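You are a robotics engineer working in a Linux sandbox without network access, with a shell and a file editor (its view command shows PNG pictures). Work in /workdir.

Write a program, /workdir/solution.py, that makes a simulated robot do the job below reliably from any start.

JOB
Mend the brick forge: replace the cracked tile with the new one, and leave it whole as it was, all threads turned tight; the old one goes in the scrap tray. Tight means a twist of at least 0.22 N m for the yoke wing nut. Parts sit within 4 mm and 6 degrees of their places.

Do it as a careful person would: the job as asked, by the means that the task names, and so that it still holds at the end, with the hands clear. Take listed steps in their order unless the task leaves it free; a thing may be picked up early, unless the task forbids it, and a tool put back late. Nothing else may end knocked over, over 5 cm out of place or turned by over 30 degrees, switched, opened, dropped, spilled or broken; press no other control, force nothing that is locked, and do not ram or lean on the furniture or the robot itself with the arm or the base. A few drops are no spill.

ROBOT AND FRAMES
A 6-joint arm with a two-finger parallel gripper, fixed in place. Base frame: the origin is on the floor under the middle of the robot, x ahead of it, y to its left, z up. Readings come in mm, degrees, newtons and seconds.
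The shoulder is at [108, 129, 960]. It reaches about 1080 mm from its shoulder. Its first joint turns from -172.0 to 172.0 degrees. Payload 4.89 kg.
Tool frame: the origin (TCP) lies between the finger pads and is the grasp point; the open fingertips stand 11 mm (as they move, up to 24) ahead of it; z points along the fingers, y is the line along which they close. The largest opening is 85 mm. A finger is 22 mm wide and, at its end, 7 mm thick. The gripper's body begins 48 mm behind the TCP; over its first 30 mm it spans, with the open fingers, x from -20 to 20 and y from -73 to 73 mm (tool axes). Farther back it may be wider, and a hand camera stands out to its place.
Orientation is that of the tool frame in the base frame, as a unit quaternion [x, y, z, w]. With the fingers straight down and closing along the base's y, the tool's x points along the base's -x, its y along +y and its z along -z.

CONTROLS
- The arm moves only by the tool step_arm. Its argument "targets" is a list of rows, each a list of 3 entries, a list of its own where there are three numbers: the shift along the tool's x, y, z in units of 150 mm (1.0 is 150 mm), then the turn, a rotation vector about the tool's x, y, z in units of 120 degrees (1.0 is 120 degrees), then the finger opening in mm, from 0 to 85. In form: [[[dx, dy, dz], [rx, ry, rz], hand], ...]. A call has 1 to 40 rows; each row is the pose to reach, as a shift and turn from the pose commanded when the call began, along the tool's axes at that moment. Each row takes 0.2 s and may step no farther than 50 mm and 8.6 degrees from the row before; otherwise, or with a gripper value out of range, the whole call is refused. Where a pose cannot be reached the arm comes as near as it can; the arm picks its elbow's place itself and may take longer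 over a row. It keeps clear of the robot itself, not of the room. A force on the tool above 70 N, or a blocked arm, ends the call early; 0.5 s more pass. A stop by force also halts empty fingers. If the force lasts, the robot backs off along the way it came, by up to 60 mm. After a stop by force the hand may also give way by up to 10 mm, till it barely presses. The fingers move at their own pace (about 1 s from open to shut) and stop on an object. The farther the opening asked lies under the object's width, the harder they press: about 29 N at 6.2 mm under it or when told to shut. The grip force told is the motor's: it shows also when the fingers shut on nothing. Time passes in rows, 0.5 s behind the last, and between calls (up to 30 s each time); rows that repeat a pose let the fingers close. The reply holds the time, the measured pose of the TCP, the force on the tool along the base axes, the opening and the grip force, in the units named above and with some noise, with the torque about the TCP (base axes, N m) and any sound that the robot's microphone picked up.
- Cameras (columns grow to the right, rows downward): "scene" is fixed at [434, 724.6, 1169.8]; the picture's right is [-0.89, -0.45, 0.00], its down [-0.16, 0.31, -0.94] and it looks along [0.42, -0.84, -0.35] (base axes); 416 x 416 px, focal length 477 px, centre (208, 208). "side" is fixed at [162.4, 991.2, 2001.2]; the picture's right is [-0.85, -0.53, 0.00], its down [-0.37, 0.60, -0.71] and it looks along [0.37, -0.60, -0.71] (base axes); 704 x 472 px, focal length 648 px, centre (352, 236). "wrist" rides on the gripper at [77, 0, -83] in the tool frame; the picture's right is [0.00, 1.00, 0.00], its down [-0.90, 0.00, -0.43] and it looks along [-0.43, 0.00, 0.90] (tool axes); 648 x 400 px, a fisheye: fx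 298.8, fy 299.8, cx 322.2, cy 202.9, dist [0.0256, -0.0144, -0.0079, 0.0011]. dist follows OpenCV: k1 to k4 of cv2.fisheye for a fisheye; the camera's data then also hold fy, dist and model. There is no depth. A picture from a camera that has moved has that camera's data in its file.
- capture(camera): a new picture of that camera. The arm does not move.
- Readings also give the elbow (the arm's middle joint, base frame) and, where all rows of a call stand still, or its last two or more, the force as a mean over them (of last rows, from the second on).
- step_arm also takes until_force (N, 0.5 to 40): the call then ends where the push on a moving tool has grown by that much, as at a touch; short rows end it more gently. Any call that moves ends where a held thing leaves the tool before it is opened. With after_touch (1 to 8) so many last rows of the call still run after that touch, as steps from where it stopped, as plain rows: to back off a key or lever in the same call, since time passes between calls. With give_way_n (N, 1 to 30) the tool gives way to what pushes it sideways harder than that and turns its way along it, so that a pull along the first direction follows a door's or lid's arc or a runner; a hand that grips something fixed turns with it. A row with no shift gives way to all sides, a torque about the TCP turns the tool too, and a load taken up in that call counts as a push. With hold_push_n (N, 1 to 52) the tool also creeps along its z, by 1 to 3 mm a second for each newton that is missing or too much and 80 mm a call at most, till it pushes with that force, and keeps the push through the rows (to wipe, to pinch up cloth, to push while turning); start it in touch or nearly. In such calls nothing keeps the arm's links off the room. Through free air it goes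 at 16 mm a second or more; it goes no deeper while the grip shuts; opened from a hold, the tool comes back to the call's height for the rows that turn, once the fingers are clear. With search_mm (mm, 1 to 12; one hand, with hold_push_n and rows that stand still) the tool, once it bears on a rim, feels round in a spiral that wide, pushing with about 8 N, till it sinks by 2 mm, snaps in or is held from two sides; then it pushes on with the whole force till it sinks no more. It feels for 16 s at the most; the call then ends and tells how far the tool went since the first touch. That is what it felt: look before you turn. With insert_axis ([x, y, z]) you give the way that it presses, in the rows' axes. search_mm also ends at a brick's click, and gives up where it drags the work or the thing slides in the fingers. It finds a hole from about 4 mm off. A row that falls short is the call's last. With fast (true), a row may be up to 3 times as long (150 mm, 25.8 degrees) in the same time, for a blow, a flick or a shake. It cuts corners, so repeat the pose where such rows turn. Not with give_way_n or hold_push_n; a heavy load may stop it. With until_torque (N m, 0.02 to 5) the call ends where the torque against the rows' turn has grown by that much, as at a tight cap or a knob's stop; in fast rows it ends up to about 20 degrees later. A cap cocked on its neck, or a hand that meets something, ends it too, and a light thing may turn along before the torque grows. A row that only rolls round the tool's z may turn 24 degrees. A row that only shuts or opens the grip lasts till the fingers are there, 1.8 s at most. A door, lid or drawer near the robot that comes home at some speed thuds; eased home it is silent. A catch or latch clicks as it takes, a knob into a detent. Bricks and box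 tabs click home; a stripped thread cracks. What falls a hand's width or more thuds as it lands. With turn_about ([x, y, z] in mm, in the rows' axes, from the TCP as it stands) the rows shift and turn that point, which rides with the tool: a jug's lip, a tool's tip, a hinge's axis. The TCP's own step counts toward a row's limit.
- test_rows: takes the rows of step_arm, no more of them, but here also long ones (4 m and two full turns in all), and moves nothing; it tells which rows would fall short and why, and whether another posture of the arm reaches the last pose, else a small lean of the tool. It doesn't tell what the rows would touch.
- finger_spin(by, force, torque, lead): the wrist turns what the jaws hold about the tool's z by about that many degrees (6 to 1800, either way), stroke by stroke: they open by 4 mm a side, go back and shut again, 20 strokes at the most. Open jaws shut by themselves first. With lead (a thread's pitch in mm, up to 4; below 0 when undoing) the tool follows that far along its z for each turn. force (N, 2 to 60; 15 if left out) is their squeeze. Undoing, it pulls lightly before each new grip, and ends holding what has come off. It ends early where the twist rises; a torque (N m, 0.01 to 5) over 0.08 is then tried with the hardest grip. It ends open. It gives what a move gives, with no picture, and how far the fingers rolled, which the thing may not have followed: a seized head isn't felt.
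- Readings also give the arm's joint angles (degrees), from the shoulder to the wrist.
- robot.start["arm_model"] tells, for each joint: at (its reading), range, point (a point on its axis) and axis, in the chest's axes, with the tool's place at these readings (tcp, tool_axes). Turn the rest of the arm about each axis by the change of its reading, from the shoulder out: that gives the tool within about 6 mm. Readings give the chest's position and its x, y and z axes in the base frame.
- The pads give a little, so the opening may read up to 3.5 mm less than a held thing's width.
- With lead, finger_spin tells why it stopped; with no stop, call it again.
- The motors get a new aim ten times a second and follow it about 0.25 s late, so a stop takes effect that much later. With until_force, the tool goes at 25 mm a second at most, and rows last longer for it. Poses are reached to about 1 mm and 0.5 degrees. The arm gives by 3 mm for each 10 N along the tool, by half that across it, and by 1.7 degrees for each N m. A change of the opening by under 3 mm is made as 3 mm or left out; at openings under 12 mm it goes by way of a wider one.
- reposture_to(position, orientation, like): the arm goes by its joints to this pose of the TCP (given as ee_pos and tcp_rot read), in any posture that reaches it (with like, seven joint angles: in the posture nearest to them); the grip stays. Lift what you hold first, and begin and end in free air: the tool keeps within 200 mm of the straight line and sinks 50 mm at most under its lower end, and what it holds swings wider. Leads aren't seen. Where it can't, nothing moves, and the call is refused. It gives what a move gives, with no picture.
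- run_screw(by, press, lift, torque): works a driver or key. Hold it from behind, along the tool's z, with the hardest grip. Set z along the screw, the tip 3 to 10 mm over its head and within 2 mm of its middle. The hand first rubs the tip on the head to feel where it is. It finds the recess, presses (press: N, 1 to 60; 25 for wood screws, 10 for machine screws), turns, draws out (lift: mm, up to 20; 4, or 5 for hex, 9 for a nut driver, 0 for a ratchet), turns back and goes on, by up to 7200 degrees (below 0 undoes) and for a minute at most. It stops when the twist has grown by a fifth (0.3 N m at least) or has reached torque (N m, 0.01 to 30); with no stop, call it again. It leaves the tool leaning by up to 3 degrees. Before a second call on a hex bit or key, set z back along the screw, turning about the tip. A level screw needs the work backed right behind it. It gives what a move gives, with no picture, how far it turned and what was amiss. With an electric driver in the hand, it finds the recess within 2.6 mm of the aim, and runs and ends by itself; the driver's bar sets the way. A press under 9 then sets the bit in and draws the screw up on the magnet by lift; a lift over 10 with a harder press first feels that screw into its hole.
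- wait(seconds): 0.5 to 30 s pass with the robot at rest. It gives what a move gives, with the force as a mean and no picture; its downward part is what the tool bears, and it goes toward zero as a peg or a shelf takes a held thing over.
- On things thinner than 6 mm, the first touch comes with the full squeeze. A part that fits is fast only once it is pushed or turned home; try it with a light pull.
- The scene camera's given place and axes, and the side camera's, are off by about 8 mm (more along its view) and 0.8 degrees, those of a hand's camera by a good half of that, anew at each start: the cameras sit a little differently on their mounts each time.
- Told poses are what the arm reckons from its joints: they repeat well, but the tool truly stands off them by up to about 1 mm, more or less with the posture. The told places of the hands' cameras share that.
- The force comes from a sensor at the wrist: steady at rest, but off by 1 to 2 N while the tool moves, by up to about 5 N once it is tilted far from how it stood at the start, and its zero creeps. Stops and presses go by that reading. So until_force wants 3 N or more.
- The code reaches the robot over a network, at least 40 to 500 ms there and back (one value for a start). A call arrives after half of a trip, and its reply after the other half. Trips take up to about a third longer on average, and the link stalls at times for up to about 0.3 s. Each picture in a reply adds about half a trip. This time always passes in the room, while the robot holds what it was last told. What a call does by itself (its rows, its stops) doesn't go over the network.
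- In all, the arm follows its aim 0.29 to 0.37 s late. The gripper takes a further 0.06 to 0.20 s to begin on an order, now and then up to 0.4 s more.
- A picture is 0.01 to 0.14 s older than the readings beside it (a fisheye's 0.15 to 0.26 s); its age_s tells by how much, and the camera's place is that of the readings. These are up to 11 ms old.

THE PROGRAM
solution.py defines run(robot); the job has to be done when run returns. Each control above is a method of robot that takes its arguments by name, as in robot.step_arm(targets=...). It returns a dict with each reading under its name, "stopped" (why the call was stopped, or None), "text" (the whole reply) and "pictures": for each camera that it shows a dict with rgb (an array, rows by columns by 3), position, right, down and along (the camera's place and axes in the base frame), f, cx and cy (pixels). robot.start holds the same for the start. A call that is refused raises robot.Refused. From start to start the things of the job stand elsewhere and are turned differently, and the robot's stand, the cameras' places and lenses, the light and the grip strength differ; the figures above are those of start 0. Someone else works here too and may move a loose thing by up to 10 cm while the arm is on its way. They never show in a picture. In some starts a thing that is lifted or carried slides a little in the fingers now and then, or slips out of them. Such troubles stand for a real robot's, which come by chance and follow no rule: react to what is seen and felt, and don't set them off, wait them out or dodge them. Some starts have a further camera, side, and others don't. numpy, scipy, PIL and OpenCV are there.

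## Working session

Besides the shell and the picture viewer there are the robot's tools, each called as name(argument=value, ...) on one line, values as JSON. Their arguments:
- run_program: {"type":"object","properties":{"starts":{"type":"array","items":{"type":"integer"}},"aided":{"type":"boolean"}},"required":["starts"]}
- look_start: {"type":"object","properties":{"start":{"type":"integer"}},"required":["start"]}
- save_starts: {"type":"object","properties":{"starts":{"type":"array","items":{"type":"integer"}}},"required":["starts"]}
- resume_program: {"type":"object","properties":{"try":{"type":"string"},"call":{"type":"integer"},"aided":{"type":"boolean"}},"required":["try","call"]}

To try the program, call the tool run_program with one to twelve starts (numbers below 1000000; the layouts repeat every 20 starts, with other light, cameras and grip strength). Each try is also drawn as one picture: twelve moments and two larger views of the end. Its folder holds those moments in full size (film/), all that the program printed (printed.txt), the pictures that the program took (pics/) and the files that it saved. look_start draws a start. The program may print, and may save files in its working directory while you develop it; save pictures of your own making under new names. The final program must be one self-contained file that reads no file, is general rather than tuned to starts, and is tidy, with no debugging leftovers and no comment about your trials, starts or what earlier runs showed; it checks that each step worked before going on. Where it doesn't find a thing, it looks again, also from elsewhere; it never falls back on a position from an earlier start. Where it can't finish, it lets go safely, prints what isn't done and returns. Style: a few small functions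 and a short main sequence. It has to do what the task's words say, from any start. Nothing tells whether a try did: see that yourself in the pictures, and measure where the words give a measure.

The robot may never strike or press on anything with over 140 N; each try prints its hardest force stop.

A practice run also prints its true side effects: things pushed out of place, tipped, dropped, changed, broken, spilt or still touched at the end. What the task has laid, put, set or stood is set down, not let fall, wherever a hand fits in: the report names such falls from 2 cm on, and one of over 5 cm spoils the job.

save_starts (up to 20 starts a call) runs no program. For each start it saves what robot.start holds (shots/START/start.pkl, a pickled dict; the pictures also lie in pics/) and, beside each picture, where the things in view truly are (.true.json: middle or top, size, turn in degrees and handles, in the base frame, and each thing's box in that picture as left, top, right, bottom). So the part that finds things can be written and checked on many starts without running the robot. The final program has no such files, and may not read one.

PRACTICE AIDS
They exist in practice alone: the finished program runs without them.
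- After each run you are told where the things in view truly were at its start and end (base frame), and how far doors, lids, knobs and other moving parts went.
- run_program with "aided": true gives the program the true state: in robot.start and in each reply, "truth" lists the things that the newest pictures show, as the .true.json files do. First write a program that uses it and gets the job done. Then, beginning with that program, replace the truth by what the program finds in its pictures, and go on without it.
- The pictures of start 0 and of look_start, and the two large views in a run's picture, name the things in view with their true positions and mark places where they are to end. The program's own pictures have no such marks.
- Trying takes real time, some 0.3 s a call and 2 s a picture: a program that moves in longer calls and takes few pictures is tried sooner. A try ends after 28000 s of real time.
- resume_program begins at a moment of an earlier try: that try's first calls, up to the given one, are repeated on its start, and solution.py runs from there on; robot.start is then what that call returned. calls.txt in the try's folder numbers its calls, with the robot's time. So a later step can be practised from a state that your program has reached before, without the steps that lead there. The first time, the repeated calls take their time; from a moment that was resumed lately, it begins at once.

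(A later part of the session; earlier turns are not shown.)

run_program(starts=[136,137,138,139,140,141,142,143,144,145,146,147])

```text
start 136: the program ran to its end; ended at 1404 s after 688 calls; force stops 0; side effects: none; picture: runs/035_start136/film.png
truly, at the start (base frame, mm): brick forge frame middle [795.0, 12.0, 818.0], turned -97.0 degrees; new tile middle [758.0, 279.0, 750.0], turned -33.0 degrees; stepped wall brick middle [808.0, -29.0, 806.0], turned -97.0 degrees; stepped wall brick middle [817.0, 48.0, 806.0], turned 83.0 degrees; roof brick middle [813.0, 10.0, 876.0], turned -97.0 degrees; clamp yoke middle [813.0, 10.0, 879.0], turned -97.0 degrees; gas burner tube middle [812.0, 10.0, 935.0], turned -97.0 degrees; yoke wing nut middle [822.0, 89.0, 886.0], turned -97.0 degrees; yoke wing nut middle [803.0, -70.0, 886.0], turned -97.0 degrees; cracked tile middle [813.0, 10.0, 776.0], turned -97.0 degrees; scrap tray top [810.0, -185.0, 744.0], turned -90.0 degrees; door middle [49.0, -546.0, 999.0], turned to 0.0 degrees (shut 0.0, open 100.0)
truly, at the end (base frame, mm): brick forge frame middle [795.0, 12.0, 818.0], turned -97.0 degrees; new tile middle [813.0, 10.0, 776.0], turned -97.0 degrees; stepped wall brick middle [807.0, -29.0, 806.0], turned -97.0 degrees; stepped wall brick middle [817.0, 49.0, 806.0], turned 83.0 degrees; roof brick middle [813.0, 10.0, 876.0], turned -97.0 degrees; clamp yoke middle [812.0, 10.0, 879.0], turned -97.0 degrees; gas burner tube middle [812.0, 11.0, 935.0], turned -98.0 degrees; yoke wing nut middle [822.0, 89.0, 886.0], turned -160.0 degrees; yoke wing nut middle [803.0, -70.0, 886.0], turned -103.0 degrees; cracked tile middle [810.0, -184.0, 754.0], turned -90.0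 degrees; scrap tray top [810.0, -185.0, 744.0], turned -90.0 degrees
truly, parts that move: door turns from 0 (shut) to 100 (open) degrees: 0 at the start, 0 to 0 on the way, 0 at the end
The wing nuts hold 0.42 and 0.50 N m.
The forge is mended.

start 137: the program ran to its end; ended at 1554 s after 702 calls; force stops 0; side effects: none; picture: runs/035_start137/film.png
truly, at the start (base frame, mm): brick forge frame middle [623.0, -9.0, 818.0], turned -86.0 degrees; new tile middle [606.0, 204.0, 750.0], turned 74.0 degrees; stepped wall brick middle [642.0, -47.0, 806.0], turned -86.0 degrees; stepped wall brick middle [638.0, 31.0, 806.0], turned 94.0 degrees; roof brick middle [640.0, -8.0, 876.0], turned -86.0 degrees; clamp yoke middle [640.0, -8.0, 879.0], turned -86.0 degrees; gas burner tube middle [640.0, -8.0, 935.0], turned -86.0 degrees; yoke wing nut middle [635.0, 71.0, 886.0], turned -86.0 degrees; yoke wing nut middle [645.0, -88.0, 886.0], turned -86.0 degrees; cracked tile middle [640.0, -8.0, 776.0], turned -86.0 degrees; scrap tray top [660.0, -235.0, 744.0], turned -90.0 degrees; brass wire brush middle [574.0, 365.0, 746.0], turned -180.0 degrees; polishing paste pot middle [705.0, 365.0, 764.0], turned -90.0 degrees; fine bench stone middle [560.0, 455.0, 761.0], turned -90.0 degrees; coarse slip stone middle [515.0, 455.0, 746.0], turned 0.0 degrees; honing oil bottle middle [790.0, 365.0, 790.0], turned -90.0 degrees
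truly, at the end (base frame, mm): brick forge frame middle [622.0, -9.0, 818.0], turned -86.0 degrees; new tile middle [640.0, -9.0, 776.0], turned 94.0 degrees; stepped wall brick middle [642.0, -47.0, 806.0], turned -86.0 degrees; stepped wall brick middle [637.0, 31.0, 806.0], turned 94.0 degrees; roof brick middle [642.0, -8.0, 876.0], turned -86.0 degrees; clamp yoke middle [641.0, -7.0, 879.0], turned -86.0 degrees; gas burner tube middle [641.0, -8.0, 935.0], turned -86.0 degrees; yoke wing nut middle [634.0, 72.0, 886.0], turned -165.0 degrees; yoke wing nut middle [645.0, -88.0, 886.0], turned 153.0 degrees; cracked tile middle [662.0, -236.0, 754.0], turned -90.0 degrees; scrap tray top [660.0, -235.0, 744.0], turned -90.0 degrees; scrap tray middle [660.0, -235.0, 755.0], turned -90.0 degrees
The wing nuts hold 0.39 and 0.35 N m.
The forge is mended.

start 138: the program ran to its end; ended at 1308 s after 680 calls; force stops 0; side effects: none; picture: runs/035_start138/film.png
truly, at the start (base frame, mm): brick forge frame middle [852.0, 41.0, 818.0], turned -87.0 degrees; new tile middle [855.0, 259.0, 750.0], turned -57.0 degrees; stepped wall brick middle [871.0, 3.0, 806.0], turned -87.0 degrees; stepped wall brick middle [867.0, 81.0, 806.0], turned 93.0 degrees; roof brick middle [869.0, 42.0, 876.0], turned -87.0 degrees; clamp yoke middle [869.0, 42.0, 879.0], turned -87.0 degrees; gas burner tube middle [869.0, 42.0, 935.0], turned -87.0 degrees; yoke wing nut middle [865.0, 122.0, 886.0], turned -87.0 degrees; yoke wing nut middle [874.0, -38.0, 886.0], turned -87.0 degrees; cracked tile middle [869.0, 42.0, 776.0], turned -87.0 degrees; scrap tray top [810.0, -185.0, 744.0], turned -90.0 degrees
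truly, at the end (base frame, mm): brick forge frame middle [852.0, 41.0, 818.0], turned -87.0 degrees; new tile middle [870.0, 42.0, 776.0], turned -87.0 degrees; stepped wall brick middle [871.0, 3.0, 806.0], turned -87.0 degrees; stepped wall brick middle [866.0, 82.0, 806.0], turned 93.0 degrees; roof brick middle [870.0, 43.0, 876.0], turned -87.0 degrees; clamp yoke middle [870.0, 42.0, 879.0], turned -87.0 degrees; gas burner tube middle [869.0, 43.0, 935.0], turned -87.0 degrees; yoke wing nut middle [865.0, 122.0, 886.0], turned -146.0 degrees; yoke wing nut middle [874.0, -38.0, 886.0], turned -115.0 degrees; cracked tile middle [811.0, -186.0, 754.0], turned -89.0 degrees; scrap tray top [810.0, -185.0, 744.0], turned -90.0 degrees
The wing nuts hold 0.39 and 0.51 N m.
The forge is mended.

start 139: the program ran to its end; ended at 1414 s after 699 calls; force stops 0; side effects: none; picture: runs/035_start139/film.png
truly, at the start (base frame, mm): brick forge frame middle [864.0, -60.0, 818.0], turned -61.0 degrees; new tile middle [838.0, 198.0, 750.0], turned 21.0 degrees; stepped wall brick middle [898.0, -85.0, 806.0], turned -61.0 degrees; stepped wall brick middle [860.0, -17.0, 806.0], turned 119.0 degrees; roof brick middle [879.0, -51.0, 876.0], turned -61.0 degrees; clamp yoke middle [879.0, -51.0, 879.0], turned -61.0 degrees; gas burner tube middle [879.0, -51.0, 935.0], turned -61.0 degrees; yoke wing nut middle [840.0, 19.0, 886.0], turned -61.0 degrees; yoke wing nut middle [918.0, -121.0, 886.0], turned -61.0 degrees; cracked tile middle [879.0, -51.0, 776.0], turned -61.0 degrees; scrap tray top [860.0, -285.0, 744.0], turned -90.0 degrees
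truly, at the end (base frame, mm): brick forge frame middle [864.0, -60.0, 818.0], turned -61.0 degrees; new tile middle [879.0, -51.0, 776.0], turned 119.0 degrees; stepped wall brick middle [898.0, -86.0, 806.0], turned -60.0 degrees; stepped wall brick middle [859.0, -17.0, 806.0], turned 120.0 degrees; roof brick middle [879.0, -51.0, 876.0], turned -60.0 degrees; clamp yoke middle [879.0, -51.0, 879.0], turned -60.0 degrees; gas burner tube middle [879.0, -52.0, 935.0], turned -61.0 degrees; yoke wing nut middle [840.0, 19.0, 886.0], turned -122.0 degrees; yoke wing nut middle [918.0, -121.0, 886.0], turned 89.0 degrees; cracked tile middle [861.0, -286.0, 754.0], turned -90.0 degrees; scrap tray top [860.0, -285.0, 744.0], turned -90.0 degrees
The wing nuts hold 0.40 and 0.39 N m.
The forge is mended.

start 140: the program ran to its end; ended at 1349 s after 686 calls; force stops 0; side effects: none; picture: runs/035_start140/film.png
truly, at the start (base frame, mm): brick forge frame middle [807.0, 39.0, 818.0], turned -67.0 degrees; new tile middle [720.0, 271.0, 750.0], turned -66.0 degrees; stepped wall brick middle [838.0, 10.0, 806.0], turned -67.0 degrees; stepped wall brick middle [807.0, 82.0, 806.0], turned 113.0 degrees; roof brick middle [823.0, 46.0, 876.0], turned -67.0 degrees; clamp yoke middle [823.0, 46.0, 879.0], turned -67.0 degrees; gas burner tube middle [823.0, 46.0, 935.0], turned -67.0 degrees; yoke wing nut middle [791.0, 120.0, 886.0], turned -67.0 degrees; yoke wing nut middle [854.0, -28.0, 886.0], turned -67.0 degrees; cracked tile middle [823.0, 46.0, 776.0], turned -67.0 degrees; scrap tray top [810.0, -185.0, 744.0], turned -90.0 degrees
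truly, at the end (base frame, mm): brick forge frame middle [806.0, 39.0, 818.0], turned -67.0 degrees; new tile middle [822.0, 46.0, 776.0], turned -66.0 degrees; stepped wall brick middle [838.0, 10.0, 806.0], turned -67.0 degrees; stepped wall brick middle [806.0, 82.0, 806.0], turned 113.0 degrees; roof brick middle [823.0, 46.0, 876.0], turned -67.0 degrees; clamp yoke middle [822.0, 46.0, 879.0], turned -67.0 degrees; gas burner tube middle [823.0, 45.0, 935.0], turned -66.0 degrees; yoke wing nut middle [791.0, 120.0, 886.0], turned -128.0 degrees; yoke wing nut middle [854.0, -27.0, 886.0], turned -96.0 degrees; cracked tile middle [809.0, -186.0, 754.0], turned -90.0 degrees; scrap tray top [810.0, -185.0, 744.0], turned -90.0 degrees
The wing nuts hold 0.39 and 0.54 N m.
The forge is mended.

start 141: the program ran to its end; ended at 1379 s after 693 calls; force stops 0; side effects: none; picture: runs/035_start141/film.png
truly, at the start (base frame, mm): brick forge frame middle [858.0, 47.0, 818.0], turned -90.0 degrees; new tile middle [893.0, 220.0, 750.0], turned -67.0 degrees; stepped wall brick middle [875.0, 8.0, 806.0], turned -90.0 degrees; stepped wall brick middle [876.0, 86.0, 806.0], turned 90.0 degrees; roof brick middle [876.0, 47.0, 876.0], turned -90.0 degrees; clamp yoke middle [876.0, 47.0, 879.0], turned -90.0 degrees; gas burner tube middle [875.0, 47.0, 935.0], turned -90.0 degrees; yoke wing nut middle [876.0, 127.0, 886.0], turned -90.0 degrees; yoke wing nut middle [875.0, -33.0, 886.0], turned -90.0 degrees; cracked tile middle [876.0, 47.0, 776.0], turned -90.0 degrees; scrap tray top [860.0, -185.0, 744.0], turned -90.0 degrees
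truly, at the end (base frame, mm): brick forge frame middle [857.0, 47.0, 818.0], turned -90.0 degrees; new tile middle [876.0, 47.0, 776.0], turned -90.0 degrees; stepped wall brick middle [874.0, 8.0, 806.0], turned -90.0 degrees; stepped wall brick middle [874.0, 87.0, 806.0], turned 90.0 degrees; roof brick middle [876.0, 47.0, 876.0], turned -90.0 degrees; clamp yoke middle [876.0, 47.0, 879.0], turned -90.0 degrees; gas burner tube middle [876.0, 47.0, 935.0], turned -90.0 degrees; yoke wing nut middle [875.0, 127.0, 886.0], turned -157.0 degrees; yoke wing nut middle [875.0, -33.0, 886.0], turned -121.0 degrees; cracked tile middle [861.0, -185.0, 754.0], turned -90.0 degrees; scrap tray top [860.0, -185.0, 744.0], turned -90.0 degrees
The wing nuts hold 0.39 and 0.39 N m.
The forge is mended.

start 142: the program ran to its end; ended at 1374 s after 698 calls; force stops 0; side effects: none; picture: runs/035_start142/film.png
truly, at the start (base frame, mm): brick forge frame middle [729.0, -10.0, 818.0], turned -122.0 degrees; new tile middle [779.0, 224.0, 750.0], turned -6.0 degrees; stepped wall brick middle [724.0, -52.0, 806.0], turned -122.0 degrees; stepped wall brick middle [765.0, 14.0, 806.0], turned 58.0 degrees; back brick middle [795.0, -50.0, 815.0], turned -122.0 degrees; roof brick middle [744.0, -19.0, 876.0], turned -122.0 degrees; clamp yoke middle [744.0, -19.0, 879.0], turned -122.0 degrees; gas burner tube middle [744.0, -19.0, 935.0], turned -122.0 degrees; yoke wing nut middle [786.0, 49.0, 886.0], turned -122.0 degrees; yoke wing nut middle [702.0, -87.0, 886.0], turned -122.0 degrees; cracked tile middle [744.0, -19.0, 776.0], turned -122.0 degrees; scrap tray top [810.0, -235.0, 744.0], turned -90.0 degrees; door middle [49.0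, -596.0, 999.0], turned to 0.0 degrees (shut 0.0, open 100.0)
truly, at the end (base frame, mm): brick forge frame middle [729.0, -9.0, 818.0], turned -122.0 degrees; new tile middle [744.0, -18.0, 776.0], turned -121.0 degrees; stepped wall brick middle [723.0, -52.0, 806.0], turned -122.0 degrees; stepped wall brick middle [764.0, 15.0, 806.0], turned 58.0 degrees; back brick middle [794.0, -50.0, 815.0], turned -120.0 degrees; roof brick middle [744.0, -19.0, 876.0], turned -122.0 degrees; clamp yoke middle [745.0, -18.0, 879.0], turned -121.0 degrees; gas burner tube middle [743.0, -18.0, 935.0], turned -122.0 degrees; yoke wing nut middle [786.0, 50.0, 886.0], turned -28.0 degrees; yoke wing nut middle [702.0, -87.0, 886.0], turned -51.0 degrees; cracked tile middle [810.0, -235.0, 754.0], turned -90.0 degrees; scrap tray top [810.0, -235.0, 744.0], turned -90.0 degrees
truly, parts that move: door turns from 0 (shut) to 100 (open) degrees: 0 at the start, 0 to 0 on the way, 0 at the end
The wing nuts hold 0.39 and 0.39 N m.
The forge is mended.

start 143: the program ran to its end; ended at 1362 s after 697 calls; force stops 0; side effects: none; picture: runs/035_start143/film.png
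truly, at the start (base frame, mm): brick forge frame middle [793.0, -20.0, 818.0], turned -76.0 degrees; new tile middle [761.0, 174.0, 750.0], turned -98.0 degrees; stepped wall brick middle [819.0, -53.0, 806.0], turned -76.0 degrees; stepped wall brick middle [801.0, 22.0, 806.0], turned 104.0 degrees; roof brick middle [810.0, -15.0, 876.0], turned -76.0 degrees; clamp yoke middle [810.0, -15.0, 879.0], turned -76.0 degrees; gas burner tube middle [810.0, -15.0, 935.0], turned -76.0 degrees; yoke wing nut middle [791.0, 62.0, 886.0], turned -76.0 degrees; yoke wing nut middle [829.0, -93.0, 886.0], turned -76.0 degrees; cracked tile middle [810.0, -15.0, 776.0], turned -76.0 degrees; scrap tray top [810.0, -285.0, 744.0], turned -90.0 degrees
truly, at the end (base frame, mm): brick forge frame middle [793.0, -19.0, 818.0], turned -76.0 degrees; new tile middle [810.0, -15.0, 776.0], turned -76.0 degrees; stepped wall brick middle [820.0, -54.0, 806.0], turned -76.0 degrees; stepped wall brick middle [800.0, 23.0, 806.0], turned 103.0 degrees; roof brick middle [811.0, -16.0, 876.0], turned -76.0 degrees; clamp yoke middle [810.0, -15.0, 879.0], turned -76.0 degrees; gas burner tube middle [811.0, -16.0, 935.0], turned -75.0 degrees; yoke wing nut middle [791.0, 63.0, 886.0], turned -138.0 degrees; yoke wing nut middle [829.0, -93.0, 886.0], turned -112.0 degrees; cracked tile middle [810.0, -286.0, 754.0], turned -90.0 degrees; scrap tray top [810.0, -285.0, 744.0], turned -90.0 degrees
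The wing nuts hold 0.39 and 0.32 N m.
The forge is mended.

start 144: the program ran to its end; ended at 1343 s after 683 calls; force stops 0; side effects: none; picture: runs/035_start144/film.png
truly, at the start (base frame, mm): brick forge frame middle [798.0, 31.0, 818.0], turned -90.0 degrees; new tile middle [876.0, 285.0, 750.0], turned -22.0 degrees; stepped wall brick middle [815.0, -8.0, 806.0], turned -90.0 degrees; stepped wall brick middle [815.0, 70.0, 806.0], turned 90.0 degrees; roof brick middle [815.0, 31.0, 876.0], turned -90.0 degrees; clamp yoke middle [815.0, 31.0, 879.0], turned -90.0 degrees; gas burner tube middle [815.0, 31.0, 935.0], turned -90.0 degrees; yoke wing nut middle [816.0, 111.0, 886.0], turned -90.0 degrees; yoke wing nut middle [815.0, -49.0, 886.0], turned -90.0 degrees; cracked tile middle [815.0, 31.0, 776.0], turned -90.0 degrees; scrap tray top [760.0, -185.0, 744.0], turned -90.0 degrees; brass wire brush middle [674.0, 415.0, 746.0], turned -180.0 degrees; coarse slip stone middle [615.0, 505.0, 746.0], turned 0.0 degrees; fine bench stone middle [660.0, 505.0, 761.0], turned -90.0 degrees; polishing paste pot middle [805.0, 415.0, 764.0], turned -90.0 degrees
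truly, at the end (base frame, mm): brick forge frame middle [798.0, 31.0, 818.0], turned -90.0 degrees; new tile middle [816.0, 31.0, 776.0], turned -90.0 degrees; stepped wall brick middle [815.0, -9.0, 806.0], turned -90.0 degrees; stepped wall brick middle [815.0, 71.0, 806.0], turned 90.0 degrees; roof brick middle [816.0, 31.0, 876.0], turned -90.0 degrees; clamp yoke middle [815.0, 31.0, 879.0], turned -90.0 degrees; gas burner tube middle [817.0, 31.0, 935.0], turned -92.0 degrees; yoke wing nut middle [815.0, 111.0, 886.0], turned -161.0 degrees; yoke wing nut middle [815.0, -49.0, 886.0], turned -112.0 degrees; cracked tile middle [761.0, -186.0, 754.0], turned -90.0 degrees; scrap tray top [760.0, -185.0, 744.0], turned -90.0 degrees; scrap tray middle [760.0, -185.0, 755.0], turned -90.0 degrees
The wing nuts hold 0.39 and 0.33 N m.
The forge is mended.

start 145: the program ran to its end; ended at 1327 s after 688 calls; force stops 0; side effects: none; picture: runs/035_start145/film.png
truly, at the start (base frame, mm): brick forge frame middle [770.0, 145.0, 818.0], turned -69.0 degrees; new tile middle [767.0, 402.0, 750.0], turned 135.0 degrees; stepped wall brick middle [800.0, 115.0, 806.0], turned -69.0 degrees; stepped wall brick middle [772.0, 188.0, 806.0], turned 111.0 degrees; back brick middle [842.0, 173.0, 815.0], turned -69.0 degrees; roof brick middle [786.0, 151.0, 876.0], turned -69.0 degrees; clamp yoke middle [786.0, 151.0, 879.0], turned -69.0 degrees; gas burner tube middle [786.0, 151.0, 935.0], turned -69.0 degrees; yoke wing nut middle [758.0, 226.0, 886.0], turned -69.0 degrees; yoke wing nut middle [815.0, 77.0, 886.0], turned -69.0 degrees; cracked tile middle [786.0, 151.0, 776.0], turned -69.0 degrees; scrap tray top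 [710.0, -85.0, 744.0], turned -90.0 degrees; brass wire brush middle [624.0, 515.0, 746.0], turned -180.0 degrees; polishing paste pot middle [755.0, 515.0, 764.0], turned -90.0 degrees
truly, at the end (base frame, mm): brick forge frame middle [769.0, 145.0, 818.0], turned -69.0 degrees; new tile middle [786.0, 151.0, 776.0], turned 111.0 degrees; stepped wall brick middle [799.0, 115.0, 806.0], turned -69.0 degrees; stepped wall brick middle [771.0, 188.0, 806.0], turned 111.0 degrees; back brick middle [841.0, 174.0, 815.0], turned -69.0 degrees; roof brick middle [786.0, 152.0, 876.0], turned -69.0 degrees; clamp yoke middle [786.0, 152.0, 879.0], turned -69.0 degrees; gas burner tube middle [787.0, 152.0, 935.0], turned -70.0 degrees; yoke wing nut middle [757.0, 226.0, 886.0], turned -138.0 degrees; yoke wing nut middle [814.0, 77.0, 886.0], turned -94.0 degrees; cracked tile middle [711.0, -85.0, 754.0], turned -89.0 degrees; scrap tray top [710.0, -85.0, 744.0], turned -90.0 degrees; scrap tray middle [710.0, -85.0, 755.0], turned -90.0 degrees
The wing nuts hold 0.45 and 0.35 N m.
The forge is mended.

start 146: the program ran to its end; ended at 1480 s after 707 calls; force stops 0; side effects: none; picture: runs/035_start146/film.png
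truly, at the start (base frame, mm): brick forge frame middle [775.0, 109.0, 818.0], turned -87.0 degrees; new tile middle [884.0, 330.0, 750.0], turned 74.0 degrees; stepped wall brick middle [794.0, 70.0, 806.0], turned -87.0 degrees; stepped wall brick middle [791.0, 148.0, 806.0], turned 93.0 degrees; roof brick middle [793.0, 109.0, 876.0], turned -87.0 degrees; clamp yoke middle [793.0, 109.0, 879.0], turned -87.0 degrees; gas burner tube middle [793.0, 109.0, 935.0], turned -87.0 degrees; yoke wing nut middle [789.0, 189.0, 886.0], turned -87.0 degrees; yoke wing nut middle [796.0, 29.0, 886.0], turned -87.0 degrees; cracked tile middle [793.0, 109.0, 776.0], turned -87.0 degrees; scrap tray top [810.0, -135.0, 744.0], turned -90.0 degrees
truly, at the end (base frame, mm): brick forge frame middle [774.0, 109.0, 818.0], turned -87.0 degrees; new tile middle [792.0, 109.0, 776.0], turned 93.0 degrees; stepped wall brick middle [793.0, 70.0, 806.0], turned -87.0 degrees; stepped wall brick middle [789.0, 149.0, 806.0], turned 93.0 degrees; roof brick middle [792.0, 109.0, 876.0], turned -87.0 degrees; clamp yoke middle [792.0, 110.0, 879.0], turned -88.0 degrees; gas burner tube middle [792.0, 110.0, 935.0], turned -88.0 degrees; yoke wing nut middle [788.0, 189.0, 886.0], turned -153.0 degrees; yoke wing nut middle [795.0, 29.0, 886.0], turned -116.0 degrees; cracked tile middle [810.0, -136.0, 754.0], turned -90.0 degrees; scrap tray top [810.0, -135.0, 744.0], turned -90.0 degrees; scrap tray middle [810.0, -135.0, 755.0], turned -90.0 degrees
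The wing nuts hold 0.41 and 0.34 N m.
The forge is mended.

start 147: the program ran to its end; ended at 1667 s after 721 calls; force stops 0; side effects: none; picture: runs/035_start147/film.png
truly, at the start (base frame, mm): brick forge frame middle [720.0, 1.0, 818.0], turned -101.0 degrees; new tile middle [697.0, 280.0, 750.0], turned -56.0 degrees; stepped wall brick middle [730.0, -41.0, 806.0], turned -101.0 degrees; stepped wall brick middle [745.0, 36.0, 806.0], turned 79.0 degrees; roof brick middle [738.0, -2.0, 876.0], turned -101.0 degrees; clamp yoke middle [738.0, -2.0, 879.0], turned -101.0 degrees; gas burner tube middle [737.0, -2.0, 935.0], turned -101.0 degrees; yoke wing nut middle [753.0, 76.0, 886.0], turned -101.0 degrees; yoke wing nut middle [723.0, -81.0, 886.0], turned -101.0 degrees; cracked tile middle [738.0, -2.0, 776.0], turned -101.0 degrees; scrap tray top [660.0, -185.0, 744.0], turned -90.0 degrees; brass wire brush middle [574.0, 415.0, 746.0], turned -180.0 degrees; coarse slip stone middle [515.0, 505.0, 746.0], turned 0.0 degrees; fine bench stone middle [560.0, 505.0, 761.0], turned -90.0 degrees; polishing paste pot middle [705.0, 415.0, 764.0], turned -90.0 degrees; medium slip stone middle [515.0, 640.0, 746.0], turned 0.0 degrees
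truly, at the end (base frame, mm): brick forge frame middle [720.0, 1.0, 818.0], turned -101.0 degrees; new tile middle [738.0, -2.0, 776.0], turned -101.0 degrees; stepped wall brick middle [730.0, -41.0, 806.0], turned -101.0 degrees; stepped wall brick middle [744.0, 37.0, 806.0], turned 79.0 degrees; roof brick middle [738.0, -2.0, 876.0], turned -100.0 degrees; clamp yoke middle [737.0, -3.0, 879.0], turned -101.0 degrees; gas burner tube middle [738.0, -2.0, 935.0], turned -101.0 degrees; yoke wing nut middle [752.0, 76.0, 886.0], turned -161.0 degrees; yoke wing nut middle [722.0, -81.0, 886.0], turned -126.0 degrees; cracked tile middle [662.0, -184.0, 754.0], turned -90.0 degrees; scrap tray top [660.0, -185.0, 744.0], turned -90.0 degrees; scrap tray middle [660.0, -185.0, 755.0], turned -90.0 degrees
Trying again: the right wing nut is not in the fingers.
Trying again: the back brick is not in the fingers.
The wing nuts hold 0.39 and 0.33 N m.
The forge is mended.
```

View /workdir/runs/035_start147/film.png

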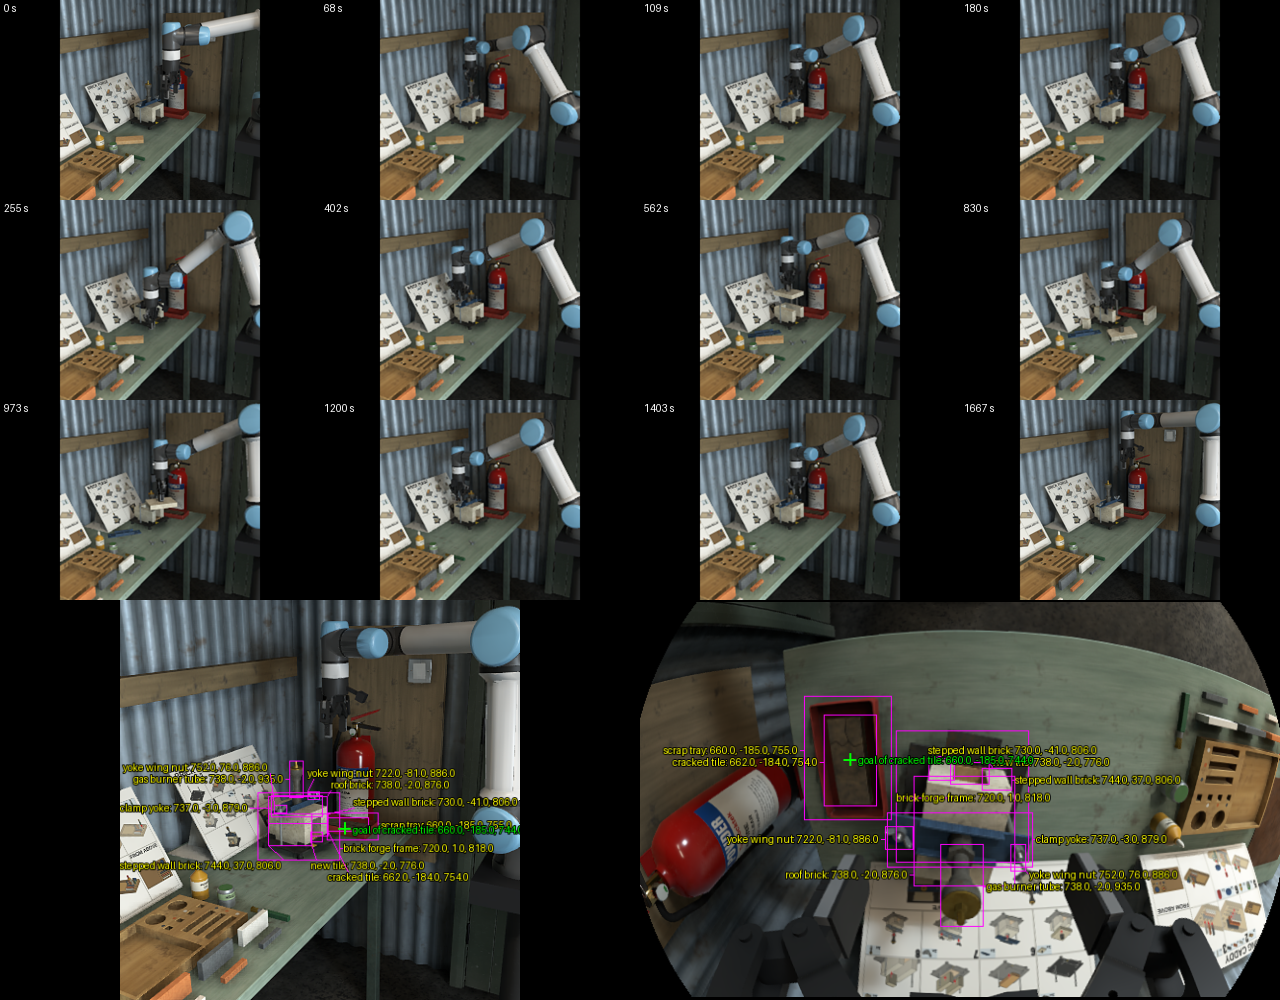

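```bash
cd /workdir; ls runs/035_start147; cat runs/035_start147/printed.txt; grep -n -i -E "left the tool|thud|crack" runs/035_start1*/calls.txt | cut -c1-220 | head; tail -3 runs/035_start147/calls.txt | cut -c1-200
```

```text
calls.txt
film
film.png
pics
printed.txt
solution.py
Trying again: the right wing nut is not in the fingers.
Trying again: the back brick is not in the fingers.
The wing nuts hold 0.39 and 0.33 N m.
The forge is mended.
719 1660.5 s capture
720 1663.5 s step_arm
721 1666.4 s step_arm
```

run_program(starts=[148,149,150,151,152,153,154,155,156,157,158,159])

```text
start 148: the program ran to its end; ended at 1472 s after 733 calls; force stops 0; side effects: none; picture: runs/036_start148/film.png
truly, at the start (base frame, mm): brick forge frame middle [773.0, -40.0, 818.0], turned -96.0 degrees; new tile middle [772.0, 208.0, 750.0], turned -25.0 degrees; stepped wall brick middle [786.0, -81.0, 806.0], turned -96.0 degrees; stepped wall brick middle [794.0, -3.0, 806.0], turned 84.0 degrees; roof brick middle [790.0, -42.0, 876.0], turned -96.0 degrees; clamp yoke middle [790.0, -42.0, 879.0], turned -96.0 degrees; gas burner tube middle [790.0, -42.0, 935.0], turned -96.0 degrees; yoke wing nut middle [799.0, 37.0, 886.0], turned -96.0 degrees; yoke wing nut middle [781.0, -122.0, 886.0], turned -96.0 degrees; cracked tile middle [790.0, -42.0, 776.0], turned -96.0 degrees; scrap tray top [760.0, -235.0, 744.0], turned -90.0 degrees; coarse slip stone middle [615.0, 455.0, 746.0], turned 0.0 degrees; fine bench stone middle [660.0, 455.0, 761.0], turned -90.0 degrees; brass wire brush middle [674.0, 365.0, 746.0], turned -180.0 degrees; medium slip stone middle [615.0, 590.0, 746.0], turned 0.0 degrees; coarse bench stone middle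 [660.0, 590.0, 761.0], turned -90.0 degrees
truly, at the end (base frame, mm): brick forge frame middle [772.0, -40.0, 818.0], turned -97.0 degrees; new tile middle [789.0, -43.0, 776.0], turned -97.0 degrees; stepped wall brick middle [784.0, -81.0, 806.0], turned -97.0 degrees; stepped wall brick middle [794.0, -3.0, 806.0], turned 83.0 degrees; roof brick middle [790.0, -42.0, 876.0], turned -96.0 degrees; clamp yoke middle [791.0, -42.0, 879.0], turned -97.0 degrees; gas burner tube middle [790.0, -42.0, 935.0], turned -96.0 degrees; yoke wing nut middle [799.0, 37.0, 886.0], turned -176.0 degrees; yoke wing nut middle [780.0, -121.0, 886.0], turned -122.0 degrees; cracked tile middle [761.0, -235.0, 754.0], turned -90.0 degrees; scrap tray top [760.0, -235.0, 744.0], turned -90.0 degrees
Trying again: the left wing nut is not in the fingers.
Trying again: the roof is not in the fingers.
The wing nuts hold 0.39 and 0.45 N m.
The forge is mended.

start 149: the program ran to its end; ended at 1594 s after 688 calls; force stops 0; side effects: none; picture: runs/036_start149/film.png
truly, at the start (base frame, mm): brick forge frame middle [799.0, 133.0, 818.0], turned -90.0 degrees; new tile middle [820.0, 392.0, 750.0], turned -173.0 degrees; stepped wall brick middle [817.0, 94.0, 806.0], turned -90.0 degrees; stepped wall brick middle [817.0, 172.0, 806.0], turned 90.0 degrees; roof brick middle [817.0, 133.0, 876.0], turned -90.0 degrees; clamp yoke middle [817.0, 133.0, 879.0], turned -90.0 degrees; gas burner tube middle [817.0, 133.0, 935.0], turned -90.0 degrees; yoke wing nut middle [817.0, 213.0, 886.0], turned -90.0 degrees; yoke wing nut middle [817.0, 53.0, 886.0], turned -90.0 degrees; cracked tile middle [817.0, 133.0, 776.0], turned -90.0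 degrees; scrap tray top [760.0, -85.0, 744.0], turned -90.0 degrees; brass wire brush middle [674.0, 515.0, 746.0], turned -180.0 degrees
truly, at the end (base frame, mm): brick forge frame middle [799.0, 133.0, 818.0], turned -90.0 degrees; new tile middle [817.0, 134.0, 776.0], turned -89.0 degrees; stepped wall brick middle [816.0, 93.0, 806.0], turned -90.0 degrees; stepped wall brick middle [817.0, 173.0, 806.0], turned 90.0 degrees; roof brick middle [817.0, 133.0, 876.0], turned -90.0 degrees; clamp yoke middle [817.0, 134.0, 879.0], turned -89.0 degrees; gas burner tube middle [817.0, 133.0, 935.0], turned -89.0 degrees; yoke wing nut middle [816.0, 213.0, 886.0], turned 22.0 degrees; yoke wing nut middle [817.0, 53.0, 886.0], turned 63.0 degrees; cracked tile middle [762.0, -87.0, 754.0], turned -90.0 degrees; scrap tray top [760.0, -85.0, 744.0], turned -90.0 degrees; scrap tray middle [760.0, -85.0, 755.0], turned -90.0 degrees
The wing nuts hold 0.39 and 0.41 N m.
The forge is mended.

start 150: the program ran to its end; ended at 1498 s after 704 calls; force stops 0; side effects: none; picture: runs/036_start150/film.png
truly, at the start (base frame, mm): brick forge frame middle [851.0, -65.0, 818.0], turned -95.0 degrees; new tile middle [761.0, 141.0, 750.0], turned -99.0 degrees; stepped wall brick middle [866.0, -105.0, 806.0], turned -95.0 degrees; stepped wall brick middle [872.0, -27.0, 806.0], turned 85.0 degrees; roof brick middle [869.0, -66.0, 876.0], turned -95.0 degrees; clamp yoke middle [869.0, -66.0, 879.0], turned -95.0 degrees; gas burner tube middle [869.0, -66.0, 935.0], turned -95.0 degrees; yoke wing nut middle [875.0, 14.0, 886.0], turned -95.0 degrees; yoke wing nut middle [862.0, -146.0, 886.0], turned -95.0 degrees; cracked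 tile middle [869.0, -66.0, 776.0], turned -95.0 degrees; scrap tray top [810.0, -285.0, 744.0], turned -90.0 degrees
truly, at the end (base frame, mm): brick forge frame middle [851.0, -65.0, 818.0], turned -94.0 degrees; new tile middle [869.0, -66.0, 776.0], turned -94.0 degrees; stepped wall brick middle [865.0, -106.0, 806.0], turned -95.0 degrees; stepped wall brick middle [871.0, -27.0, 806.0], turned 86.0 degrees; roof brick middle [869.0, -66.0, 876.0], turned -95.0 degrees; clamp yoke middle [869.0, -66.0, 879.0], turned -95.0 degrees; gas burner tube middle [869.0, -66.0, 935.0], turned -96.0 degrees; yoke wing nut middle [875.0, 14.0, 886.0], turned -153.0 degrees; yoke wing nut middle [862.0, -146.0, 886.0], turned -127.0 degrees; cracked tile middle [812.0, -285.0, 754.0], turned -90.0 degrees; scrap tray top [810.0, -285.0, 744.0], turned -90.0 degrees
Trying again: the roof has moved.
The wing nuts hold 0.42 and 0.34 N m.
The forge is mended.

start 151: the program ran to its end; ended at 1335 s after 678 calls; force stops 0; side effects: none; picture: runs/036_start151/film.png
truly, at the start (base frame, mm): brick forge frame middle [837.0, -17.0, 818.0], turned -106.0 degrees; new tile middle [823.0, 228.0, 750.0], turned 90.0 degrees; stepped wall brick middle [843.0, -60.0, 806.0], turned -106.0 degrees; stepped wall brick middle [865.0, 15.0, 806.0], turned 74.0 degrees; roof brick middle [854.0, -22.0, 876.0], turned -106.0 degrees; clamp yoke middle [854.0, -22.0, 879.0], turned -106.0 degrees; gas burner tube middle [854.0, -22.0, 935.0], turned -106.0 degrees; yoke wing nut middle [876.0, 55.0, 886.0], turned -106.0 degrees; yoke wing nut middle [832.0, -99.0, 886.0], turned -106.0 degrees; cracked tile middle [854.0, -22.0, 776.0],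 turned -106.0 degrees; scrap tray top [810.0, -235.0, 744.0], turned -90.0 degrees; scrap tray middle [810.0, -235.0, 755.0], turned -90.0 degrees
truly, at the end (base frame, mm): brick forge frame middle [837.0, -17.0, 818.0], turned -106.0 degrees; new tile middle [853.0, -22.0, 776.0], turned 74.0 degrees; stepped wall brick middle [842.0, -60.0, 806.0], turned -106.0 degrees; stepped wall brick middle [864.0, 16.0, 806.0], turned 74.0 degrees; roof brick middle [854.0, -22.0, 876.0], turned -106.0 degrees; clamp yoke middle [853.0, -22.0, 879.0], turned -106.0 degrees; gas burner tube middle [854.0, -21.0, 935.0], turned -105.0 degrees; yoke wing nut middle [876.0, 55.0, 886.0], turned -3.0 degrees; yoke wing nut middle [831.0, -99.0, 886.0], turned 49.0 degrees; cracked tile middle [810.0, -235.0, 754.0], turned -90.0 degrees; scrap tray top [810.0, -235.0, 744.0], turned -90.0 degrees
The wing nuts hold 0.39 and 0.39 N m.
The forge is mended.

start 152: the program ran to its end; ended at 1324 s after 689 calls; force stops 0; side effects: none; picture: runs/036_start152/film.png
truly, at the start (base frame, mm): brick forge frame middle [783.0, 142.0, 818.0], turned -70.0 degrees; new tile middle [844.0, 351.0, 750.0], turned 66.0 degrees; stepped wall brick middle [813.0, 112.0, 806.0], turned -70.0 degrees; stepped wall brick middle [785.0, 185.0, 806.0], turned 110.0 degrees; roof brick middle [799.0, 148.0, 876.0], turned -70.0 degrees; clamp yoke middle [799.0, 148.0, 879.0], turned -70.0 degrees; gas burner tube middle [799.0, 148.0, 935.0], turned -70.0 degrees; yoke wing nut middle [771.0, 223.0, 886.0], turned -70.0 degrees; yoke wing nut middle [827.0, 73.0, 886.0], turned -70.0 degrees; cracked tile middle [799.0, 148.0, 776.0], turned -70.0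 degrees; scrap tray top [810.0, -135.0, 744.0], turned -90.0 degrees; scrap tray middle [810.0, -135.0, 755.0], turned -90.0 degrees
truly, at the end (base frame, mm): brick forge frame middle [782.0, 142.0, 818.0], turned -70.0 degrees; new tile middle [799.0, 148.0, 776.0], turned 111.0 degrees; stepped wall brick middle [812.0, 111.0, 806.0], turned -69.0 degrees; stepped wall brick middle [784.0, 185.0, 806.0], turned 110.0 degrees; roof brick middle [800.0, 149.0, 876.0], turned -69.0 degrees; clamp yoke middle [799.0, 149.0, 879.0], turned -70.0 degrees; gas burner tube middle [800.0, 148.0, 935.0], turned -69.0 degrees; yoke wing nut middle [771.0, 223.0, 886.0], turned -147.0 degrees; yoke wing nut middle [827.0, 73.0, 886.0], turned -95.0 degrees; cracked tile middle [811.0, -135.0, 754.0], turned -90.0 degrees; scrap tray top [810.0, -135.0, 744.0], turned -90.0 degrees; scrap tray middle [810.0, -135.0, 755.0], turned -90.0 degrees
The wing nuts hold 0.42 and 0.39 N m.
The forge is mended.

start 153: the program ran to its end; ended at 1378 s after 687 calls; force stops 0; side effects: none; picture: runs/036_start153/film.png
truly, at the start (base frame, mm): brick forge frame middle [827.0, 37.0, 818.0], turned -86.0 degrees; new tile middle [934.0, 261.0, 750.0], turned 116.0 degrees; stepped wall brick middle [847.0, -1.0, 806.0], turned -86.0 degrees; stepped wall brick middle [842.0, 77.0, 806.0], turned 94.0 degrees; roof brick middle [844.0, 38.0, 876.0], turned -86.0 degrees; clamp yoke middle [844.0, 38.0, 879.0], turned -86.0 degrees; gas burner tube middle [844.0, 38.0, 935.0], turned -86.0 degrees; yoke wing nut middle [839.0, 118.0, 886.0], turned -86.0 degrees; yoke wing nut middle [850.0, -42.0, 886.0], turned -86.0 degrees; cracked tile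 middle [844.0, 38.0, 776.0], turned -86.0 degrees; scrap tray top [860.0, -185.0, 744.0], turned -90.0 degrees; scrap tray middle [860.0, -185.0, 755.0], turned -90.0 degrees
truly, at the end (base frame, mm): brick forge frame middle [826.0, 37.0, 818.0], turned -86.0 degrees; new tile middle [845.0, 38.0, 776.0], turned 94.0 degrees; stepped wall brick middle [846.0, -1.0, 806.0], turned -86.0 degrees; stepped wall brick middle [840.0, 78.0, 806.0], turned 94.0 degrees; roof brick middle [844.0, 38.0, 876.0], turned -86.0 degrees; clamp yoke middle [844.0, 38.0, 879.0], turned -86.0 degrees; gas burner tube middle [843.0, 38.0, 935.0], turned -86.0 degrees; yoke wing nut middle [838.0, 118.0, 886.0], turned -162.0 degrees; yoke wing nut middle [849.0, -42.0, 886.0], turned -112.0 degrees; cracked tile middle [860.0, -185.0, 754.0], turned -90.0 degrees; scrap tray top [860.0, -185.0, 744.0], turned -90.0 degrees
The wing nuts hold 0.42 and 0.35 N m.
The forge is mended.

start 154: the program ran to its end; ended at 1290 s after 685 calls; force stops 0; side effects: none; picture: runs/036_start154/film.png
truly, at the start (base frame, mm): brick forge frame middle [743.0, 75.0, 818.0], turned -77.0 degrees; new tile middle [654.0, 354.0, 750.0], turned 73.0 degrees; stepped wall brick middle [768.0, 41.0, 806.0], turned -77.0 degrees; stepped wall brick middle [751.0, 117.0, 806.0], turned 103.0 degrees; roof brick middle [759.0, 79.0, 876.0], turned -77.0 degrees; clamp yoke middle [759.0, 79.0, 879.0], turned -77.0 degrees; gas burner tube middle [759.0, 79.0, 935.0], turned -77.0 degrees; yoke wing nut middle [741.0, 157.0, 886.0], turned -77.0 degrees; yoke wing nut middle [778.0, 1.0, 886.0], turned -77.0 degrees; cracked tile middle [760.0, 79.0, 776.0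], turned -77.0 degrees; scrap tray top [710.0, -135.0, 744.0], turned -90.0 degrees; scrap tray middle [710.0, -135.0, 755.0], turned -90.0 degrees; fire extinguisher middle [799.0, -425.0, 859.0], turned 180.0 degrees
truly, at the end (base frame, mm): brick forge frame middle [742.0, 75.0, 818.0], turned -77.0 degrees; new tile middle [759.0, 79.0, 776.0], turned 103.0 degrees; stepped wall brick middle [768.0, 40.0, 806.0], turned -77.0 degrees; stepped wall brick middle [749.0, 117.0, 806.0], turned 104.0 degrees; roof brick middle [760.0, 80.0, 876.0], turned -76.0 degrees; clamp yoke middle [759.0, 79.0, 879.0], turned -76.0 degrees; gas burner tube middle [759.0, 79.0, 935.0], turned -76.0 degrees; yoke wing nut middle [741.0, 157.0, 886.0], turned -137.0 degrees; yoke wing nut middle [778.0, 1.0, 886.0], turned -105.0 degrees; cracked tile middle [710.0, -137.0, 754.0], turned -90.0 degrees; scrap tray top [710.0, -135.0, 744.0], turned -90.0 degrees; scrap tray middle [710.0, -135.0, 755.0], turned -90.0 degrees
The wing nuts hold 0.43 and 0.44 N m.
The forge is mended.

start 155: the program ran to its end; ended at 1302 s after 700 calls; force stops 0; side effects: none; picture: runs/036_start155/film.png
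truly, at the start (base frame, mm): brick forge frame middle [743.0, 86.0, 818.0], turned -90.0 degrees; new tile middle [671.0, 290.0, 750.0], turned 74.0 degrees; stepped wall brick middle [760.0, 47.0, 806.0], turned -90.0 degrees; stepped wall brick middle [760.0, 125.0, 806.0], turned 90.0 degrees; roof brick middle [760.0, 86.0, 876.0], turned -90.0 degrees; clamp yoke middle [760.0, 86.0, 879.0], turned -90.0 degrees; gas burner tube middle [760.0, 86.0, 935.0], turned -90.0 degrees; yoke wing nut middle [761.0, 166.0, 886.0], turned -90.0 degrees; yoke wing nut middle [760.0, 6.0, 886.0], turned -90.0 degrees; cracked tile middle [760.0, 86.0, 776.0], turned -90.0 degrees; scrap tray top [760.0, -135.0, 744.0], turned -90.0 degrees; scrap tray middle [760.0, -135.0, 755.0], turned -90.0 degrees
truly, at the end (base frame, mm): brick forge frame middle [743.0, 86.0, 818.0], turned -90.0 degrees; new tile middle [761.0, 86.0, 776.0], turned 90.0 degrees; stepped wall brick middle [760.0, 46.0, 806.0], turned -90.0 degrees; stepped wall brick middle [760.0, 126.0, 806.0], turned 90.0 degrees; roof brick middle [761.0, 86.0, 876.0], turned -90.0 degrees; clamp yoke middle [761.0, 86.0, 879.0], turned -90.0 degrees; gas burner tube middle [760.0, 87.0, 935.0], turned -90.0 degrees; yoke wing nut middle [760.0, 166.0, 886.0], turned -167.0 degrees; yoke wing nut middle [760.0, 6.0, 886.0], turned -121.0 degrees; cracked tile middle [760.0, -136.0, 754.0], turned -90.0 degrees; scrap tray top [760.0, -135.0, 744.0], turned -90.0 degrees; scrap tray middle [760.0, -135.0, 755.0], turned -90.0 degrees
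Trying again: the left wing nut is not in the fingers.
The wing nuts hold 0.43 and 0.31 N m.
The forge is mended.

start 156: the program ran to its end; ended at 1457 s after 704 calls; force stops 0; side effects: none; picture: runs/036_start156/film.png
truly, at the start (base frame, mm): brick forge frame middle [795.0, 12.0, 818.0], turned -97.0 degrees; new tile middle [758.0, 279.0, 750.0], turned -33.0 degrees; stepped wall brick middle [808.0, -29.0, 806.0], turned -97.0 degrees; stepped wall brick middle [817.0, 48.0, 806.0], turned 83.0 degrees; roof brick middle [813.0, 10.0, 876.0], turned -97.0 degrees; clamp yoke middle [813.0, 10.0, 879.0], turned -97.0 degrees; gas burner tube middle [812.0, 10.0, 935.0], turned -97.0 degrees; yoke wing nut middle [822.0, 89.0, 886.0], turned -97.0 degrees; yoke wing nut middle [803.0, -70.0, 886.0], turned -97.0 degrees; cracked tile middle [813.0, 10.0, 776.0], turned -97.0 degrees; scrap tray top [810.0, -185.0, 744.0], turned -90.0 degrees
truly, at the end (base frame, mm): brick forge frame middle [795.0, 12.0, 818.0], turned -97.0 degrees; new tile middle [812.0, 9.0, 776.0], turned -97.0 degrees; stepped wall brick middle [807.0, -30.0, 806.0], turned -97.0 degrees; stepped wall brick middle [816.0, 49.0, 806.0], turned 83.0 degrees; roof brick middle [813.0, 9.0, 876.0], turned -97.0 degrees; clamp yoke middle [812.0, 9.0, 879.0], turned -97.0 degrees; gas burner tube middle [813.0, 10.0, 935.0], turned -95.0 degrees; yoke wing nut middle [821.0, 89.0, 886.0], turned -143.0 degrees; yoke wing nut middle [803.0, -70.0, 886.0], turned -148.0 degrees; cracked tile middle [811.0, -186.0, 754.0], turned -90.0 degrees; scrap tray top [810.0, -185.0, 744.0], turned -90.0 degrees
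Trying again: the yoke has moved.
The wing nuts hold 0.42 and 0.33 N m.
The forge is mended.

start 157: the program ran to its end; ended at 1511 s after 685 calls; force stops 0; side effects: none; picture: runs/036_start157/film.png
truly, at the start (base frame, mm): brick forge frame middle [623.0, -9.0, 818.0], turned -86.0 degrees; new tile middle [606.0, 204.0, 750.0], turned 74.0 degrees; stepped wall brick middle [642.0, -47.0, 806.0], turned -86.0 degrees; stepped wall brick middle [638.0, 31.0, 806.0], turned 94.0 degrees; roof brick middle [640.0, -8.0, 876.0], turned -86.0 degrees; clamp yoke middle [640.0, -8.0, 879.0], turned -86.0 degrees; gas burner tube middle [640.0, -8.0, 935.0], turned -86.0 degrees; yoke wing nut middle [635.0, 71.0, 886.0], turned -86.0 degrees; yoke wing nut middle [645.0, -88.0, 886.0], turned -86.0 degrees; cracked tile middle [640.0, -8.0, 776.0], turned -86.0 degrees; scrap tray top [660.0, -235.0, 744.0], turned -90.0 degrees; scrap tray middle [660.0, -235.0, 755.0], turned -90.0 degrees; brick forge leaflet middle [940.0, -72.0, 873.0], turned -85.0 degrees
truly, at the end (base frame, mm): brick forge frame middle [622.0, -9.0, 818.0], turned -86.0 degrees; new tile middle [640.0, -8.0, 776.0], turned 94.0 degrees; stepped wall brick middle [641.0, -48.0, 806.0], turned -86.0 degrees; stepped wall brick middle [636.0, 31.0, 806.0], turned 94.0 degrees; roof brick middle [640.0, -8.0, 876.0], turned -86.0 degrees; clamp yoke middle [640.0, -8.0, 879.0], turned -86.0 degrees; gas burner tube middle [640.0, -8.0, 935.0], turned -86.0 degrees; yoke wing nut middle [634.0, 72.0, 886.0], turned -151.0 degrees; yoke wing nut middle [645.0, -88.0, 886.0], turned -120.0 degrees; cracked tile middle [660.0, -235.0, 754.0], turned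 -90.0 degrees; scrap tray top [660.0, -235.0, 744.0], turned -90.0 degrees; scrap tray middle [660.0, -235.0, 755.0], turned -90.0 degrees
The wing nuts hold 0.39 and 0.33 N m.
The forge is mended.

start 158: the program ran to its end; ended at 1353 s after 684 calls; force stops 0; side effects: none; picture: runs/036_start158/film.png
truly, at the start (base frame, mm): brick forge frame middle [852.0, 41.0, 818.0], turned -87.0 degrees; new tile middle [855.0, 259.0, 750.0], turned -57.0 degrees; stepped wall brick middle [871.0, 3.0, 806.0], turned -87.0 degrees; stepped wall brick middle [867.0, 81.0, 806.0], turned 93.0 degrees; roof brick middle [869.0, 42.0, 876.0], turned -87.0 degrees; clamp yoke middle [869.0, 42.0, 879.0], turned -87.0 degrees; gas burner tube middle [869.0, 42.0, 935.0], turned -87.0 degrees; yoke wing nut middle [865.0, 122.0, 886.0], turned -87.0 degrees; yoke wing nut middle [874.0, -38.0, 886.0], turned -87.0 degrees; cracked tile middle [869.0, 42.0, 776.0], turned -87.0 degrees; scrap tray top [810.0, -185.0, 744.0], turned -90.0 degrees; scrap tray middle [810.0, -185.0, 755.0], turned -90.0 degrees
truly, at the end (base frame, mm): brick forge frame middle [851.0, 41.0, 818.0], turned -87.0 degrees; new tile middle [869.0, 43.0, 776.0], turned -87.0 degrees; stepped wall brick middle [870.0, 3.0, 806.0], turned -86.0 degrees; stepped wall brick middle [866.0, 82.0, 806.0], turned 93.0 degrees; roof brick middle [869.0, 43.0, 876.0], turned -86.0 degrees; clamp yoke middle [869.0, 42.0, 879.0], turned -87.0 degrees; gas burner tube middle [869.0, 44.0, 935.0], turned -86.0 degrees; yoke wing nut middle [864.0, 122.0, 886.0], turned -163.0 degrees; yoke wing nut middle [874.0, -37.0, 886.0], turned -117.0 degrees; cracked tile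 middle [811.0, -186.0, 754.0], turned -90.0 degrees; scrap tray top [810.0, -185.0, 744.0], turned -90.0 degrees
The wing nuts hold 0.44 and 0.42 N m.
The forge is mended.

start 159: the program ran to its end; ended at 1566 s after 821 calls; force stops 0; side effects: none; picture: runs/036_start159/film.png
truly, at the start (base frame, mm): brick forge frame middle [864.0, -60.0, 818.0], turned -61.0 degrees; new tile middle [838.0, 198.0, 750.0], turned 21.0 degrees; stepped wall brick middle [898.0, -85.0, 806.0], turned -61.0 degrees; stepped wall brick middle [860.0, -17.0, 806.0], turned 119.0 degrees; roof brick middle [879.0, -51.0, 876.0], turned -61.0 degrees; clamp yoke middle [879.0, -51.0, 879.0], turned -61.0 degrees; gas burner tube middle [879.0, -51.0, 935.0], turned -61.0 degrees; yoke wing nut middle [840.0, 19.0, 886.0], turned -61.0 degrees; yoke wing nut middle [918.0, -121.0, 886.0], turned -61.0 degrees; cracked tile middle [879.0, -51.0, 776.0], turned -61.0 degrees; scrap tray top [860.0, -285.0, 744.0], turned -90.0 degrees; coarse slip stone middle [715.0, 405.0, 746.0], turned 0.0 degrees; brass wire brush middle [774.0, 315.0, 746.0], turned -180.0 degrees; fine bench stone middle [760.0, 405.0, 761.0], turned -90.0 degrees
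truly, at the end (base frame, mm): brick forge frame middle [864.0, -60.0, 818.0], turned -61.0 degrees; new tile middle [880.0, -51.0, 776.0], turned 119.0 degrees; stepped wall brick middle [898.0, -86.0, 806.0], turned -60.0 degrees; stepped wall brick middle [859.0, -17.0, 806.0], turned 119.0 degrees; roof brick middle [880.0, -51.0, 876.0], turned -61.0 degrees; clamp yoke middle [879.0, -51.0, 879.0], turned -61.0 degrees; gas burner tube middle [880.0, -52.0, 935.0], turned -60.0 degrees; yoke wing nut middle [840.0, 19.0, 886.0], turned -134.0 degrees; yoke wing nut middle [918.0, -121.0, 886.0], turned -97.0 degrees; cracked tile middle [861.0, -285.0, 754.0], turned -90.0 degrees; scrap tray top [860.0, -285.0, 744.0], turned -90.0 degrees
The wing nuts hold 0.43 and 0.40 N m.
Trying again: the burner is not in the fingers.
Trying again: the burner is not in the fingers.
Trying again: the burner had fallen or was moved.
The forge is mended.
```

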